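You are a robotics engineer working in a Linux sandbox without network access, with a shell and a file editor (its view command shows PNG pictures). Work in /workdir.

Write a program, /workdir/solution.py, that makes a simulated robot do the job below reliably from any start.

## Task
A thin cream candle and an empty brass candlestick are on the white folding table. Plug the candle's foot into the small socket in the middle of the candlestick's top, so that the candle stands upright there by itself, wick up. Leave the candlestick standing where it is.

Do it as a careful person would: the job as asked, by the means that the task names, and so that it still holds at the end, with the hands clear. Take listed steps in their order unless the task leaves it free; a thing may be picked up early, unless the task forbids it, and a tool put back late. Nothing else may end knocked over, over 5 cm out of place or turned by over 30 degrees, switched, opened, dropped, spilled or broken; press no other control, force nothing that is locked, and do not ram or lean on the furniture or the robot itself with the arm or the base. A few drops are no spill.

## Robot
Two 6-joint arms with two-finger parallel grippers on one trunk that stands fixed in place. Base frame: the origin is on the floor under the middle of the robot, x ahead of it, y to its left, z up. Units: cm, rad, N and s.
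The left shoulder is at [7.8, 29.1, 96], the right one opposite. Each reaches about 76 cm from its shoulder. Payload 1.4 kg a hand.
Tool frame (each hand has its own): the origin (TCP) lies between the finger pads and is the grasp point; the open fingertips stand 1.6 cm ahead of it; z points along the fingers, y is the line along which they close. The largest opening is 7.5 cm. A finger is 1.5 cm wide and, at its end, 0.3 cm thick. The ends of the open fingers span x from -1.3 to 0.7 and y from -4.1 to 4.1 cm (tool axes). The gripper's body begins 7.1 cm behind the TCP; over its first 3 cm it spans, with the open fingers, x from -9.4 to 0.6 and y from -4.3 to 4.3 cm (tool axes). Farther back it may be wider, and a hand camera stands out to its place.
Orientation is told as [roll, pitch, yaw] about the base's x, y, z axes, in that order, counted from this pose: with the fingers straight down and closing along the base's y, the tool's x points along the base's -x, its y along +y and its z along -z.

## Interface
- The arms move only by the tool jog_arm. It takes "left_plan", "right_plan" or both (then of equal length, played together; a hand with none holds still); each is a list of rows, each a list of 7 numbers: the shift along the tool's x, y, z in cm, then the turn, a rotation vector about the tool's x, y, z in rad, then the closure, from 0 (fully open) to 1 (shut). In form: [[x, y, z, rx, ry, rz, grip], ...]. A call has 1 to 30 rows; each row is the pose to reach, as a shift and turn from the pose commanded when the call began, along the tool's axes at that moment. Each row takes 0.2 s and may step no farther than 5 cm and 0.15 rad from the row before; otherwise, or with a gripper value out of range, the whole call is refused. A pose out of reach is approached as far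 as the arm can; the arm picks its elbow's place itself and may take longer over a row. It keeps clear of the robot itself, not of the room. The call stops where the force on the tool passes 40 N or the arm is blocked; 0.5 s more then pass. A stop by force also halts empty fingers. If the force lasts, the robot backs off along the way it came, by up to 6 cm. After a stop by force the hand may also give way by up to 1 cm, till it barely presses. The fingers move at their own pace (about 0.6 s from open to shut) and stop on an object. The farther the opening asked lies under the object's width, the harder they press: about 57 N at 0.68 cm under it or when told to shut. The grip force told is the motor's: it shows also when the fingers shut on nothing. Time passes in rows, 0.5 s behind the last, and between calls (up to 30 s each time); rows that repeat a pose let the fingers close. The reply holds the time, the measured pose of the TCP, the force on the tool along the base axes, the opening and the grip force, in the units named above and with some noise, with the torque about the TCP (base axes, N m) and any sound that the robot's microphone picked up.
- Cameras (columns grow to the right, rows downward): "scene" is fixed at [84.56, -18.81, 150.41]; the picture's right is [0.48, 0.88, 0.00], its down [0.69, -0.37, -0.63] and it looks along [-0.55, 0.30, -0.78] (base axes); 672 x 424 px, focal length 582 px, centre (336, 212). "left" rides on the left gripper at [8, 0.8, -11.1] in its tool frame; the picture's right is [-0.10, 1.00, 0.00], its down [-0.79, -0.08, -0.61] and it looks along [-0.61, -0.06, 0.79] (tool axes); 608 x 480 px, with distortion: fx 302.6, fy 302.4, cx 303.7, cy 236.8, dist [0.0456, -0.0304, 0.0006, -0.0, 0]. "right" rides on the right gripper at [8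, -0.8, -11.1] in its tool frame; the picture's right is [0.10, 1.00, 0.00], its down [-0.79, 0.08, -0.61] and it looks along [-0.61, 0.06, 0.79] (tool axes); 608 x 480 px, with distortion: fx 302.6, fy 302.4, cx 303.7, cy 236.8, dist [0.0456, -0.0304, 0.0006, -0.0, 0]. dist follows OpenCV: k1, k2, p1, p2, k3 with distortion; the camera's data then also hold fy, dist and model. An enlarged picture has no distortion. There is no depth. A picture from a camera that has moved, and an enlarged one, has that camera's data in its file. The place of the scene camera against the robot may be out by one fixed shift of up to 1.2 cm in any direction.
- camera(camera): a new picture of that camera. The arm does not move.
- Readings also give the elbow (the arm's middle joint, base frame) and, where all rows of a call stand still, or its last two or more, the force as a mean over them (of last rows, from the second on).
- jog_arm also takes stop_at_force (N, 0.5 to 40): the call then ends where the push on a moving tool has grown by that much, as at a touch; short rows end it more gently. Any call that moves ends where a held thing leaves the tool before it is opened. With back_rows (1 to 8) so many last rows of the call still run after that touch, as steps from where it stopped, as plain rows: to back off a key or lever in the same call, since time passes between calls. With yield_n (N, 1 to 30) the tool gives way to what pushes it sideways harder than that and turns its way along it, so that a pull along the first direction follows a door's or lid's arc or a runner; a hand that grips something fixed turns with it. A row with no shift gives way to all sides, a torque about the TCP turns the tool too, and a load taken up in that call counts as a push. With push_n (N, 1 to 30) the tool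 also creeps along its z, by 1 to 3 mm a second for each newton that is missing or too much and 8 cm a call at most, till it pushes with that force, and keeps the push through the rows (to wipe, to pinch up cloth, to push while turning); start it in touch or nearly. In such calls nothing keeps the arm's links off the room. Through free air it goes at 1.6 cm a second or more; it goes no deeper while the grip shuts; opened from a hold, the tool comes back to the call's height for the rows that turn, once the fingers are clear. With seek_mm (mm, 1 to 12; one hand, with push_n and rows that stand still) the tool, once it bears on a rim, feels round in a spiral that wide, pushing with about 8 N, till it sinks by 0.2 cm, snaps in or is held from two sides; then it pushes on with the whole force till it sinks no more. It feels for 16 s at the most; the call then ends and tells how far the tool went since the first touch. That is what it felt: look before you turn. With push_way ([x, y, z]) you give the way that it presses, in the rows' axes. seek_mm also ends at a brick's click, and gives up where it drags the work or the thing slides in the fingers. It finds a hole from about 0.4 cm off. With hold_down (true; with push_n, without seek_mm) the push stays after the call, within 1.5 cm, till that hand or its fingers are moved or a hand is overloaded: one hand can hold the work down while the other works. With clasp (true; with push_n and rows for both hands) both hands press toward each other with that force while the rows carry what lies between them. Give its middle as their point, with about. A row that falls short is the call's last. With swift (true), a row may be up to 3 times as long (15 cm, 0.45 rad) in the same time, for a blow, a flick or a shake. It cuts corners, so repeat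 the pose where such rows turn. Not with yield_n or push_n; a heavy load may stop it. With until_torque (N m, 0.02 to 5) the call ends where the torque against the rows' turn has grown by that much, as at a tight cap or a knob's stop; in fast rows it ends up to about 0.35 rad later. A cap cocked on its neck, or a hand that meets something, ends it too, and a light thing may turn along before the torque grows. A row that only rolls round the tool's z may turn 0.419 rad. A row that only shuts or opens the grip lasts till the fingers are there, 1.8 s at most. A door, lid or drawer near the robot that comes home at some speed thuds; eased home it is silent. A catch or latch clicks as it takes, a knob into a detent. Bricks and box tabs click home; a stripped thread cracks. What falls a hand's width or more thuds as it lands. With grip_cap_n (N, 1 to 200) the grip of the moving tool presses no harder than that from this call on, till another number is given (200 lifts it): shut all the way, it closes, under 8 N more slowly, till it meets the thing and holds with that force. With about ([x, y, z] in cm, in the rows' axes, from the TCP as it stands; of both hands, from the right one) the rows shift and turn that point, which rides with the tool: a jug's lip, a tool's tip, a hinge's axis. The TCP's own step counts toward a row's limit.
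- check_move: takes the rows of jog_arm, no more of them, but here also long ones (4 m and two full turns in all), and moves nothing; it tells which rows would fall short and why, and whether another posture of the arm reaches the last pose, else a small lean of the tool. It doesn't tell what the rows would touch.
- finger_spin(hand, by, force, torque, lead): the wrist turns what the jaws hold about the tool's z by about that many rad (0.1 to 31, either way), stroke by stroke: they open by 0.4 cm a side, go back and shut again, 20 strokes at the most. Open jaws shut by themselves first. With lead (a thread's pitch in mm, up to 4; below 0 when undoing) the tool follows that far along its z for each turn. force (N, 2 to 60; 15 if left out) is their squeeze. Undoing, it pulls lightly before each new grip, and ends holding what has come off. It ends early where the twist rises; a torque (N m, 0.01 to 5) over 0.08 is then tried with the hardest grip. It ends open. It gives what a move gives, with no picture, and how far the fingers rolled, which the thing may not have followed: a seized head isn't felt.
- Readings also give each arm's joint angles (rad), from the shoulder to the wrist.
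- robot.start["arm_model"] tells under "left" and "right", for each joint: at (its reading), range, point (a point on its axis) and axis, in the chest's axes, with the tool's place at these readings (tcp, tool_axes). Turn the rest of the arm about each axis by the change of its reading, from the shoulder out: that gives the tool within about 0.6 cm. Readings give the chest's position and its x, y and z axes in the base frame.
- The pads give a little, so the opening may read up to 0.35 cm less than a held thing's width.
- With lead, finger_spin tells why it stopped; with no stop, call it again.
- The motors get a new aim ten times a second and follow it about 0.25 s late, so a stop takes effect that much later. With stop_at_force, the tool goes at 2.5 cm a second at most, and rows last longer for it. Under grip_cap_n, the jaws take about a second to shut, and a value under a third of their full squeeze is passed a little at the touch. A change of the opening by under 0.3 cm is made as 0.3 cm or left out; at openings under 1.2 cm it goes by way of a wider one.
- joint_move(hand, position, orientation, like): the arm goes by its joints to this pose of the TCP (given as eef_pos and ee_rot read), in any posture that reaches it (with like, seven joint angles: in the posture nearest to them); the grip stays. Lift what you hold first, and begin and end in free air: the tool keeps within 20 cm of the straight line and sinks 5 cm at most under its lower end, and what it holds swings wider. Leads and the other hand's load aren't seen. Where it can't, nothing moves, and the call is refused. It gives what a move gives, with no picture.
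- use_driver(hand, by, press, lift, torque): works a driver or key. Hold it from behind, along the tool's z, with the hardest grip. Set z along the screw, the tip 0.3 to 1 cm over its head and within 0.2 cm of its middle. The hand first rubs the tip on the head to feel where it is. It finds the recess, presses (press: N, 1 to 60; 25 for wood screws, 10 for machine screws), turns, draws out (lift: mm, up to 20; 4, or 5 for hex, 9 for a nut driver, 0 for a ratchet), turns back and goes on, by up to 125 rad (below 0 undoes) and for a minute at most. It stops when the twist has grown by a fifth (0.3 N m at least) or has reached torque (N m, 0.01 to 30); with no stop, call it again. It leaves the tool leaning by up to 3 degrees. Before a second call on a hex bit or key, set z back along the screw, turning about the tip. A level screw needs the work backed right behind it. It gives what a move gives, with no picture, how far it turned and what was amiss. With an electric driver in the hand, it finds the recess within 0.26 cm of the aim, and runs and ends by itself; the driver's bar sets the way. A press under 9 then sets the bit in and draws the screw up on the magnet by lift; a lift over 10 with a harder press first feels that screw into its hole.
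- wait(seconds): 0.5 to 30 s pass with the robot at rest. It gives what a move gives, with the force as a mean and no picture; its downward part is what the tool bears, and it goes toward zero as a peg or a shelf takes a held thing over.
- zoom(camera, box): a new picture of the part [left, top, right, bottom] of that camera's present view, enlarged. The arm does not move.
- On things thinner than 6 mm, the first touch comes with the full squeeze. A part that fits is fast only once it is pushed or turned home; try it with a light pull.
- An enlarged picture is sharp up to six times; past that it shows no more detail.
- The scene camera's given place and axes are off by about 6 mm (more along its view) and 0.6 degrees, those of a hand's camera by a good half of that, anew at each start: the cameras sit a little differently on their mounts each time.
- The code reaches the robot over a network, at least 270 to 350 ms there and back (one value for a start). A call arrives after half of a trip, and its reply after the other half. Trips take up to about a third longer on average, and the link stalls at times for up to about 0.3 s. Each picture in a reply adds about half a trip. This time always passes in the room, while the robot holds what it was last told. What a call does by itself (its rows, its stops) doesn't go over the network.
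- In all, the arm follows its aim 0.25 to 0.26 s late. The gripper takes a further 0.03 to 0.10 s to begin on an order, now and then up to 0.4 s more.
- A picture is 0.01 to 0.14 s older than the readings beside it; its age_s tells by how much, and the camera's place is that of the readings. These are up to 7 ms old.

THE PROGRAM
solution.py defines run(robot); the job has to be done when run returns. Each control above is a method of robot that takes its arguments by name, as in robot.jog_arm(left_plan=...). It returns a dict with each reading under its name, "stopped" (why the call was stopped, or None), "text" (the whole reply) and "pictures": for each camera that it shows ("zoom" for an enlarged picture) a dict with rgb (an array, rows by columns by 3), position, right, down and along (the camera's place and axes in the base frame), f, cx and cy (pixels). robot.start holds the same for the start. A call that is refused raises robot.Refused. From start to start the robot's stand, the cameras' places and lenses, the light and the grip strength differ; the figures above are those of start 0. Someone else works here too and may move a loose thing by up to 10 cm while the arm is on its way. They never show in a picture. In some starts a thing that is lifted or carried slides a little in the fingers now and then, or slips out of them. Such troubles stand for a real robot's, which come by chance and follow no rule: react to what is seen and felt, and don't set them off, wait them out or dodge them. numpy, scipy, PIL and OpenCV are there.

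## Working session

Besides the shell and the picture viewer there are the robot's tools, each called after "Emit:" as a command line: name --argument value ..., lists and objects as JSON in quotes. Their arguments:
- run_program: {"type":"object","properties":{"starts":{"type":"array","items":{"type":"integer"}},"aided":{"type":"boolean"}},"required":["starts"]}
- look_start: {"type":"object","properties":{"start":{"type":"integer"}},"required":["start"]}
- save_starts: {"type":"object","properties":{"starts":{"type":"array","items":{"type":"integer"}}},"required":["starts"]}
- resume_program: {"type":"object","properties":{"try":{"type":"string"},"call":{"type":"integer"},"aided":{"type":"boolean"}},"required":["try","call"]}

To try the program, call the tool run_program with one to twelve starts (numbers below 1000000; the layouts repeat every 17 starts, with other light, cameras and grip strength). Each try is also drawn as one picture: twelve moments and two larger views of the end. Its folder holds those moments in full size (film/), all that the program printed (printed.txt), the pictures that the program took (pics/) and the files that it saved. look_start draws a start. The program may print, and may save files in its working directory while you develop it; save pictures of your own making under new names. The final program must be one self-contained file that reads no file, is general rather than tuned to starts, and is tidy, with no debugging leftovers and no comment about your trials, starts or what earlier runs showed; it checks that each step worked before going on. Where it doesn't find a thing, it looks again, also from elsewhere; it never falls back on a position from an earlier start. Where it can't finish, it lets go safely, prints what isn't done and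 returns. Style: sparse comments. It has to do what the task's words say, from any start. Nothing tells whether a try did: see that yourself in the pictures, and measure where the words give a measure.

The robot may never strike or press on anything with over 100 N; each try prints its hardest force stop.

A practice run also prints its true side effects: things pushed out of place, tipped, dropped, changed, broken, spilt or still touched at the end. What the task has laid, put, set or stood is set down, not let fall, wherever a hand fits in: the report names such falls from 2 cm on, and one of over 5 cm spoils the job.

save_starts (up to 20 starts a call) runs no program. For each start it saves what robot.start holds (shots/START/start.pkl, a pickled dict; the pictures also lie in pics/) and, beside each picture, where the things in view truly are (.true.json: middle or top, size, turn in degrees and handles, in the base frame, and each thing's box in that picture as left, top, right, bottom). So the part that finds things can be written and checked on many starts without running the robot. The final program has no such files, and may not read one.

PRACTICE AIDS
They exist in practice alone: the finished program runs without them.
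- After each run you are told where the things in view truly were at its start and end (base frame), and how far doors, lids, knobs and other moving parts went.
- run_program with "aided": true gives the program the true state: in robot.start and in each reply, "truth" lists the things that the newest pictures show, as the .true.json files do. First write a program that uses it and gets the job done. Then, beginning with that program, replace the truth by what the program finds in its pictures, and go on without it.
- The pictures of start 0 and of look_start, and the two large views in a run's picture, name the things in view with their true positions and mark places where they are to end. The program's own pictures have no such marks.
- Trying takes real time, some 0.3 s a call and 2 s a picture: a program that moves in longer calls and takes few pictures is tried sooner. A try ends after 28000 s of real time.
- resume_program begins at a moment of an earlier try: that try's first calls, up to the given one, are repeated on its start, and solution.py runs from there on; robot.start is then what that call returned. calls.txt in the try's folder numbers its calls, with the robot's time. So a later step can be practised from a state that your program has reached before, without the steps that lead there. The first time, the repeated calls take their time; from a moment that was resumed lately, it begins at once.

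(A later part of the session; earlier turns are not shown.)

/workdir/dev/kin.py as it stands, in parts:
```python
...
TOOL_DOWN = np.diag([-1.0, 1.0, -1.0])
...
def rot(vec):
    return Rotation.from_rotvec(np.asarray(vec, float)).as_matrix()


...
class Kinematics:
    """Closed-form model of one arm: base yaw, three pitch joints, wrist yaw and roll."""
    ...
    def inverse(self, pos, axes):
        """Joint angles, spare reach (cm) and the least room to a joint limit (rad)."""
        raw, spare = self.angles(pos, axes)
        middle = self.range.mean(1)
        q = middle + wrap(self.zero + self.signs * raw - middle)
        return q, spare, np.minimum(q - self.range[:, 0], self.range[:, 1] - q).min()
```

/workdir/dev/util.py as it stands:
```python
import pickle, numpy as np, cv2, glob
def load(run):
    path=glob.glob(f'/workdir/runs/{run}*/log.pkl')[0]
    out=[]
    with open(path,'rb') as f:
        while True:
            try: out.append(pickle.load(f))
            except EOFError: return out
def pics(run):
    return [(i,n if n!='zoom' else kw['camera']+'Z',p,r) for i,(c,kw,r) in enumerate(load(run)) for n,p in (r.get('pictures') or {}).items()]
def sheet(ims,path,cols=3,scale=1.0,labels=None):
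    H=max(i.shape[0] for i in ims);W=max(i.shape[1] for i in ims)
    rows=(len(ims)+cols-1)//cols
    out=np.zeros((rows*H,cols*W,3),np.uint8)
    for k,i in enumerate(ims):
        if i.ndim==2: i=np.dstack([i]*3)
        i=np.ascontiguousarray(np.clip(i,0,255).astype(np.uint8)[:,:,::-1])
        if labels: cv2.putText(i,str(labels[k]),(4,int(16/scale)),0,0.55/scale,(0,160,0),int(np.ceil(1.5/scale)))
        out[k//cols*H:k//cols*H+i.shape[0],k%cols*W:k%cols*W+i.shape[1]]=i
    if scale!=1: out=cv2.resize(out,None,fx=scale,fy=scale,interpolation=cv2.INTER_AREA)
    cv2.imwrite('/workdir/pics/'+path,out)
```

Emit:
run_program --starts '[0]' --aided true

```text
start 0: the program ran to its end; ended at 94 s after 79 calls; force stops 0; side effects: candle is still touched; picture: runs/006_start0/film.png
truly, at the start (base frame, cm): wax candle middle [55.0, -5.8, 77.0], turned 0.0 degrees; brass candlestick middle [62.0, 8.0, 83.3], turned 0.0 degrees
truly, at the end (base frame, cm): wax candle middle [61.2, 7.9, 99.2], turned 99.0 degrees; brass candlestick middle [62.0, 8.0, 83.3], turned 0.0 degrees
op_z': [80.1, 82.6]}, {'name': 'brass candlestick', 'centre': [62.0, 8.0, 83.3], 'size': [7.2, 7.2, 14.7], 'yaw': 0.0, 'tilt': 0, 'foot_top_z': [76.0, 90.7]}]
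right t 22.5 err [-0.07 -0.01 -0.84] [-0.36  1.29 -0.34] [2.3, 2.5, 0.9] 1.87 57.4 None
right t 24.2 err [-0.11 -0.21 -0.04] [-0.2  -0.19  0.18] [-6.4, -4.4, 0.8] 1.87 57.3 None
[{'name': 'wax candle', 'centre': [52.8, 2.2, 97.9], 'size': [2.0, 2.0, 9.5], 'yaw': 100.0, 'tilt': 4, 'foot_top_z': [93.0, 102.7]}, {'name': 'brass candlestick', 'centre': [62.0, 8.0, 83.3], 'size': [7.2, 7.2, 14.7], 'yaw': 0.0, 'tilt': 0, 'foot_top_z': [76.0, 90.7]}]
left t 27.6 err [-0.02 -0.12  0.01] [0.1  0.26 0.13] [1.3, -0.9, 1.2] 7.49 0.0 None
right t 30.7 err [-0.3  -0.2   0.24] [-0.12 -0.34  0.13] [-6.1, -3.2, 0.1] 1.87 56.7 None
[{'name': 'wax candle', 'centre': [60.9, 7.8, 100.0], 'size': [2.0, 2.0, 9.5], 'yaw': 100.0, 'tilt': 4, 'foot_top_z': [95.2, 104.9]}, {'name': 'brass candlestick', 'centre': [62.0, 8.0, 83.3], 'size': [7.2, 7.2, 14.7], 'yaw': 0.0, 'tilt': 0, 'foot_top_z': [76.0, 90.7]}]
[{'name': 'wax candle', 'centre': [60.9, 7.8, 100.0], 'size': [2.0, 2.0, 9.5], 'yaw': 100.0, 'tilt': 4, 'foot_top_z': [95.2, 104.9]}, {'name': 'brass candlestick', 'centre': [62.0, 8.0, 83.3], 'size': [7.2, 7.2, 14.7], 'yaw': 0.0, 'tilt': 0, 'foot_top_z': [76.0, 90.7]}]
[{'name': 'wax candle', 'centre': [60.9, 7.8, 100.0], 'size': [2.0, 2.0, 9.5], 'yaw': 100.0, 'tilt': 4, 'foot_top_z': [95.2, 104.9]}, {'name': 'brass candlestick', 'centre': [62.0, 8.0, 83.3], 'size': [7.2, 7.2, 14.7], 'yaw': 0.0, 'tilt': 0, 'foot_top_z': [76.0, 90.7]}]
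side
[[ 0.4  1.7  2.8  4.   5.6  6.5  6.5  5.6  4.2  3.7  2.2  0.6 -1.5 -2.4 -3.7 -3.2 -2.1 -1.4]
 [-3.  -3.  -2.7 -2.8 -3.  -2.7 -2.  -2.  -2.  -2.  -1.9 -1.8 -1.6 -1.9 -1.8 -1.8 -1.9 -1.7]
 [ 1.6  1.7  1.7  1.7  1.7  2.1  2.2  2.3  2.3  2.2  2.2  2.1  2.   1.8  2.2  2.1  2.   2.1]]
out
[[ -0.6  -1.5  -1.3  -1.   -1.3  -1.   -1.2  -1.6  -1.   -1.2  -1.   -1.2  -1.1  -1.   -1.4  -1.1  -1.7  -1.4]
 [ -1.6   0.7   1.8   3.9   5.    7.    6.9   6.5   4.5   2.8   1.5   0.2  -1.6  -3.   -4.3  -4.2  -4.2  -2.5]
 [  1.2   1.    1.6   1.7   2.6   1.5   1.8   0.9  -4.6  -9.  -11.7 -12.9 -12.5 -12.5 -13.4 -13.6 -13.2  -9.9]]
up
[[-1.4 -1.4 -1.9 -1.4 -1.4 -1.4 -1.4 -1.2 -1.8 -1.6 -1.4 -1.4 -1.  -1.  -1.7 -1.6 -1.2 -1.4]
 [-2.5 -2.1 -1.6 -1.4 -1.4 -1.7 -1.7 -1.7 -1.6 -1.6 -1.4 -1.3 -0.9 -0.8 -0.9 -0.9 -1.1 -1. ]
 [-9.6 -8.5 -6.9 -6.3 -6.  -6.9 -6.7 -6.8 -6.5 -6.1 -5.8 -5.3 -4.3 -4.  -5.3 -5.4 -5.  -5.3]]
```

```bash
cd /workdir/dev; head -20 ../runs/006_start0/printed.txt | cut -c1-170; python3 -c "
from util import *
P=pics('006')[7:]
sheet([p[2]['rgb'] for p in P],'a.png',cols=3,scale=0.8,labels=[p[:2] for p in P])"
```

```text
right t 1.5 err [-0.24  0.13  0.34] [ 0.57 -0.11 -0.41] [-0.8, -0.1, 0.3] 7.49 0.0 None
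right t 5.3 err [-0.19 -0.09  0.18] [-0.33 -0.17  0.5 ] [-7.4, -2.0, -0.3] 4.9 0.1 None
candle [54.1  -1.28 75.91] [ 0.044 -0.997  0.058] 0.11
right t 7.7 err [ 0.28 -0.18  0.7 ] [ 0.61 -0.58 -0.53] [-0.7, -1.3, 1.7] 4.9 0.0 None
candle [53.99 -1.01 76.17] [ 0.053 -0.998  0.039] 0.09
right t 9.8 err [-0.08 -0.3   0.22] [-0.3   0.4  -0.37] [-1.6, -1.0, -0.5] 4.9 0.0 None
candle [54.04 -0.93 76.38] [ 0.058 -0.998  0.015] 0.07
right t 12.4 err [-0.05 -0.25  0.49] [-0.68 -0.12 -0.26] [-4.6, -3.8, 2.5] 4.9 0.5 None
right t 13.6 err [ 0.08 -0.37  0.94] [-0.4  -0.1  -0.08] [-10.9, -4.2, 3.1] 4.9 0.1 None
right t 15.5 err [ 0.45 -0.17  0.91] [-0.01 -1.14 -0.15] [-2.4, -1.4, 3.0] 1.87 57.2 None
in hand [ 4.43777995 -0.61116554  1.98327957] [-0.9838239   0.00254492 -0.17912025]
right t 17.1 err [-0.12 -0.25 -1.01] [-0.58  0.68 -0.24] [-1.3, -1.8, -2.8] 1.87 57.1 None
[{'name': 'wax candle', 'centre': [54.4, -6.0, 81.4], 'size': [2.0, 2.0, 9.5], 'yaw': 0.0, 'tilt': 89, 'foot_top_z': [80.1, 82.6]}, {'name': 'brass candlestick', 'centre'
right t 22.5 err [-0.07 -0.01 -0.84] [-0.36  1.29 -0.34] [2.3, 2.5, 0.9] 1.87 57.4 None
right t 24.2 err [-0.11 -0.21 -0.04] [-0.2  -0.19  0.18] [-6.4, -4.4, 0.8] 1.87 57.3 None
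[{'name': 'wax candle', 'centre': [52.8, 2.2, 97.9], 'size': [2.0, 2.0, 9.5], 'yaw': 100.0, 'tilt': 4, 'foot_top_z': [93.0, 102.7]}, {'name': 'brass candlestick', 'centre
left t 27.6 err [-0.02 -0.12  0.01] [0.1  0.26 0.13] [1.3, -0.9, 1.2] 7.49 0.0 None
right t 30.7 err [-0.3  -0.2   0.24] [-0.12 -0.34  0.13] [-6.1, -3.2, 0.1] 1.87 56.7 None
[{'name': 'wax candle', 'centre': [60.9, 7.8, 100.0], 'size': [2.0, 2.0, 9.5], 'yaw': 100.0, 'tilt': 4, 'foot_top_z': [95.2, 104.9]}, {'name': 'brass candlestick', 'centr
[{'name': 'wax candle', 'centre': [60.9, 7.8, 100.0], 'size': [2.0, 2.0, 9.5], 'yaw': 100.0, 'tilt': 4, 'foot_top_z': [95.2, 104.9]}, {'name': 'brass candlestick', 'centr
```

View /workdir/pics/a.png

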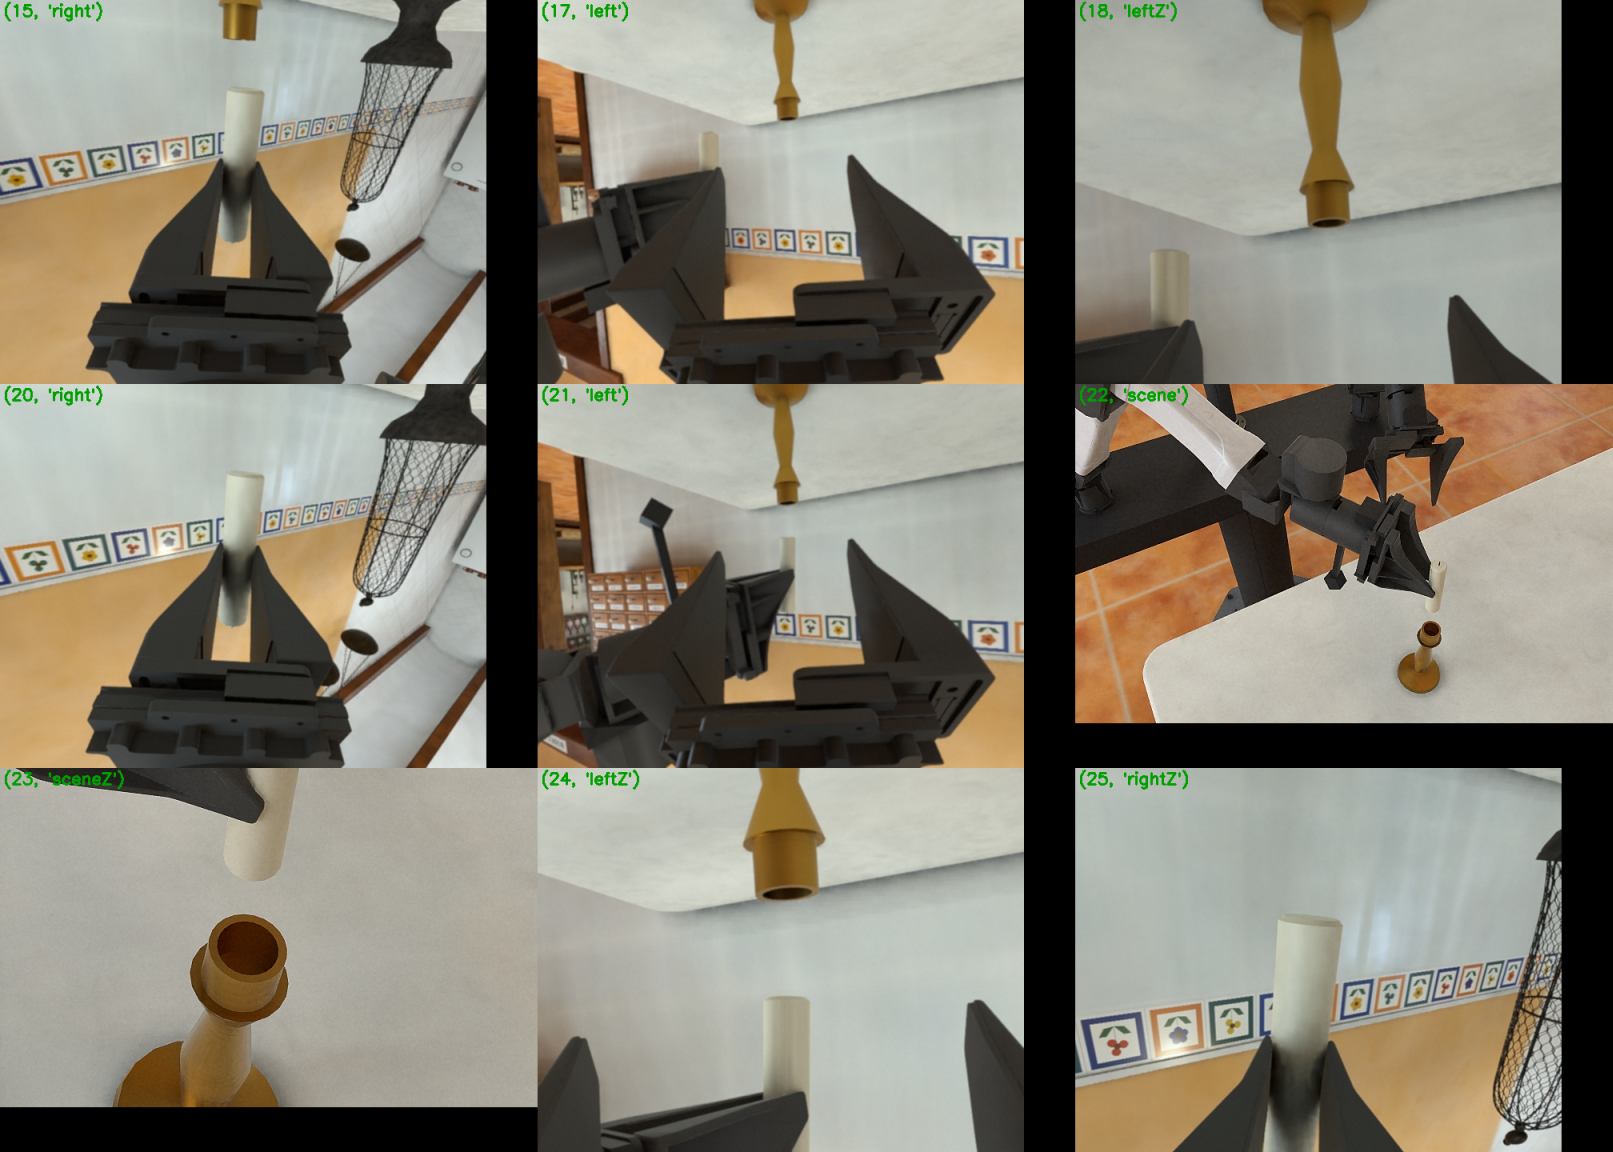

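```bash
cd /workdir/dev; cat > lag.py <<'EOF'
from util import *
from kin import *
import sys
np.set_printoptions(precision=0,suppress=True,linewidth=200)
def pose(r,h):
    return np.array(r[h+'_eef_pos']), Rotation.from_euler('xyz',r[h+'_ee_rot']).as_matrix()@TOOL_DOWN
L=load(sys.argv[1]); h=sys.argv[2]; st=L[0][2]
K=Kinematics(st['arm_model'][h],np.array(st['chest position']))
p,R=pose(st,h); q0=K.inverse(p,R)[0]; qc0=q0
for i,(n,kw,r) in enumerate(L):
    if n=='jog_arm' and h+'_plan' in kw:
        row=np.array(kw[h+'_plan'][-1]); p,R=p+R@row[:3],R@rot(row[3:6])
        qc=K.inverse(p,R)[0]; q=np.array(r[h+'_joint angles'])[[0,1,3,4,5,6]]
        f=lambda v:' '.join(f'{x*1000:5.0f}' for x in v)
        if int(sys.argv[3])<=i<=int(sys.argv[4]): print(f'{i:3d} dcmd',f(qc-qc0),'| dq',f(q-q0),'| lag',f(q-qc))
        q0,qc0=q,qc
EOF
python3 lag.py 006 right 0 20; python3 lag.py 006 right 30 79
```

```text
  1 dcmd   -66    52   120  -294    88   -72 | dq   -63    42   122  -291    81   -63 | lag     3   -10     1     4    -7     9
  2 dcmd  -303   591  -335  -357  -202  1277 | dq  -306   595  -332  -358  -190  1257 | lag    -0    -6     4     2     5   -11
  4 dcmd    13    87    23   -97    20   -42 | dq     5    78    23  -103     9   -26 | lag    -8   -16     4    -3    -6     5
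  6 dcmd     6    36   -10   -29    -9     0 | dq     9    46   -13   -12     0    -4 | lag    -5    -6     1    14     4     0
  8 dcmd     4    67   -24   -47   -11     4 | dq     7    57   -19   -49    -2     4 | lag    -2   -16     6    12    13     1
  9 dcmd     4    15    -8    -7     1     4 | dq     0    11   -17     7    -5    -4 | lag    -6   -20    -3    26     7    -7
 10 dcmd     0     0     0     0     0     0 | dq     0     0     5   -26    -2     4 | lag    -6   -20     2     0     5    -3
 11 dcmd    -5  -107   -68   176    -1    -5 | dq    -2   -70   -65   167     0    -2 | lag    -3    17     5    -8     6    -0
 13 dcmd    92  -540  1133 -1772   -36 -1890 | dq    98  -543  1124 -1754   -35 -1883 | lag     3    15    -4     9     7     7
 14 dcmd   147    55  -278   221   145    26 | dq   141    35  -263   206   133    14 | lag    -3    -5    11    -6    -4    -5
 19 dcmd     0   306  -592   287     0     0 | dq     4   295  -581   283     3     0 | lag     1   -16    22    -9    -1    -5
 30 dcmd     3     0    -0     0     3     1 | dq     3     0     0     0     3     0 | lag    -4   -12    18   -10    -4    -8
 31 dcmd     3     0    -0     0     3     1 | dq     2     0    -2     2     2     0 | lag    -5   -12    16    -8    -5    -8
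 32 dcmd    -3    -0     0    -0    -3    -1 | dq     0     3    -3     0     0     0 | lag    -2    -9    13    -8    -2    -8
 33 dcmd    -3    -0     0    -0    -3    -1 | dq    -2     0    -2     0    -2     0 | lag    -1    -9    11    -8    -1    -7
 34 dcmd    -3    -0     0    -0    -3    -1 | dq    -1     0     0     0     0     0 | lag     1    -9    11    -8     2    -7
 35 dcmd    -3    -0     0    -0    -3    -1 | dq    -2     0     0     0     0     0 | lag     2    -9    11    -7     5    -6
 36 dcmd    -3    -0     0    -0    -3    -1 | dq    -2     0     0     0    -1     0 | lag     3    -9    11    -7     7    -6
 37 dcmd    -3    -0     0    -0    -3    -1 | dq    -3     0     0     0     0     0 | lag     3    -9    11    -7    10    -5
 38 dcmd    -3     0    -0     0    -3    -1 | dq    -4     0     0     0    -4     0 | lag     2    -9    11    -7     8    -4
 39 dcmd    -3     0    -0     0    -3    -1 | dq    -2     0     0     0    -2     0 | lag     3    -9    11    -7     9    -4
 40 dcmd    -3     0    -0     0    -3    -1 | dq    -1     0     0     0    -3     0 | lag     5    -9    11    -8     9    -3
 41 dcmd     3    -0     0    -0     3     1 | dq     0     0     0     0     2     0 | lag     2    -9    11    -7     8    -4
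 42 dcmd     3    -0     0    -0     3     1 | dq     1     0     0     0     0     0 | lag     0    -9    11    -7     5    -4
 43 dcmd     3    -0     0    -0     3     1 | dq     2     0     0     0     0     0 | lag    -1    -9    11    -7     3    -5
 44 dcmd     0     6   -10     4     0     0 | dq     2     2    -2     2     1     0 | lag     1   -12    19   -10     4    -5
 45 dcmd     0     6   -10     4     0     0 | dq    -2     9   -15     5    -1     0 | lag    -1    -9    14    -9     3    -5
 46 dcmd     0     6   -10     4     0     0 | dq     0     5    -7     3     0     0 | lag    -1   -10    18   -11     3    -5
 47 dcmd     0     6   -10     5     0     0 | dq     0     7   -14     6     1     0 | lag    -1    -9    14    -9     4    -5
 48 dcmd     0     6   -11     5     0     0 | dq     0     3    -9     5    -1     0 | lag    -1   -12    16    -9     3    -5
 49 dcmd     0     6   -11     5     0     0 | dq     0    11   -14     5     1     0 | lag    -1    -7    13    -8     4    -5
 50 dcmd    -0    -6    11    -5    -0    -0 | dq     0    -2     2    -2    -1     0 | lag    -1    -3     4    -6     3    -5
 51 dcmd    -0    -6    11    -5    -0    -0 | dq     0     0     3     0     0     0 | lag    -1     3    -4    -1     3    -5
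 52 dcmd    -0    -6    10    -5    -0    -0 | dq     0    -2    13     0     0     0 | lag    -1     7    -1     3     3    -5
 53 dcmd    -0    -6    10    -4    -0    -0 | dq     0     0    10    -1     1     0 | lag    -1    13    -2     7     4    -5
 54 dcmd    -0    -6    10    -4    -0    -0 | dq     0     0     9    -4    -1     0 | lag    -1    19    -3     7     3    -5
 55 dcmd    -0    -6    10    -4    -0    -0 | dq     0    -3     7    -2     0     0 | lag    -1    21    -6    10     3    -5
 56 dcmd    -0    -6    10    -4    -0    -0 | dq     0    -9    12    -3     1     0 | lag    -1    18    -4    11     4    -5
 57 dcmd    -0    -6    10    -4    -0    -0 | dq     0    -5     9    -2    -1     0 | lag    -1    19    -5    13     3    -5
 58 dcmd    -0    -6    10    -4    -0    -0 | dq     0    -4     8    -5     0     0 | lag    -1    21    -7    12     3    -5
 59 dcmd     0     6   -10     4     0     0 | dq     0     2     0     2     0     0 | lag    -1    17     3    10     3    -5
 60 dcmd     0     6   -10     4     0     0 | dq     0    -2     0    -2     0     0 | lag    -1     9    13     4     3    -5
 61 dcmd     0     6   -10     4     0     0 | dq     0     2   -10     2     0     0 | lag    -1     5    13     2     3    -5
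 62 dcmd     0    -2    -3     5     0     0 | dq     0     0     0     0     0     0 | lag    -1     7    16    -3     3    -5
 63 dcmd     0    -2    -3     5     0     0 | dq     0     0    -2     0     0     0 | lag    -1     9    17    -8     3    -5
 64 dcmd     0    -2    -3     5     0     0 | dq    -2     0    -5     3     0     0 | lag    -3    11    14   -10     3    -5
 65 dcmd     0    -2    -3     5     0     0 | dq     2     0    -5     7     0     0 | lag    -1    13    12    -8     3    -5
 66 dcmd     0    -2    -3     5     0     0 | dq     0     0     0     0     0     0 | lag    -1    15    15   -13     3    -5
 67 dcmd     0    -2    -3     5     0     0 | dq     0     0    -2     7     0     0 | lag    -1    17    16   -11     3    -5
 68 dcmd    -0     2     3    -5    -0    -0 | dq     0    -2     0     0     0     0 | lag    -1    13    13    -6     3    -5
 69 dcmd    -0     2     3    -5    -0    -0 | dq     0     2     0     0     0     0 | lag    -1    13    10    -1     3    -5
 70 dcmd    -0     2     3    -5    -0    -0 | dq    -2    -2     0     0     0     0 | lag    -3     9     7     4     3    -5
 71 dcmd    -0     2     3    -5    -0    -0 | dq     2     0     0    -2     0     0 | lag    -1     7     5     7     3    -5
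 72 dcmd    -0     2     3    -5    -0    -0 | dq     0     0     2    -3     0     0 | lag    -1     5     4     9     3    -5
 73 dcmd    -0     2     3    -5    -0    -0 | dq     0     0     0    -4     0     0 | lag    -1     3     1    10     3    -5
 74 dcmd    -0     2     3    -5    -0    -0 | dq     0     2     0    -3     0     0 | lag    -1     3    -2    11     3    -5
 75 dcmd    -0     2     3    -5    -0    -0 | dq     0     0     0    -2     0     0 | lag    -1     1    -5    14     3    -5
 76 dcmd    -0     2     3    -5    -0    -0 | dq     0    -2     7    -9     0     0 | lag    -1    -3    -0    10     3    -5
 77 dcmd     0    -2    -3     5     0     0 | dq     0     2     0     0     0     0 | lag    -1     1     2     5     3    -5
 78 dcmd     0    -2    -3     5     0     0 | dq     0    -2     0     0     0     0 | lag    -1     1     5     0     3    -5
 79 dcmd     0    -2    -3     5     0     0 | dq     0     0     0     0     0     0 | lag    -1     3     8    -4     3    -5
```

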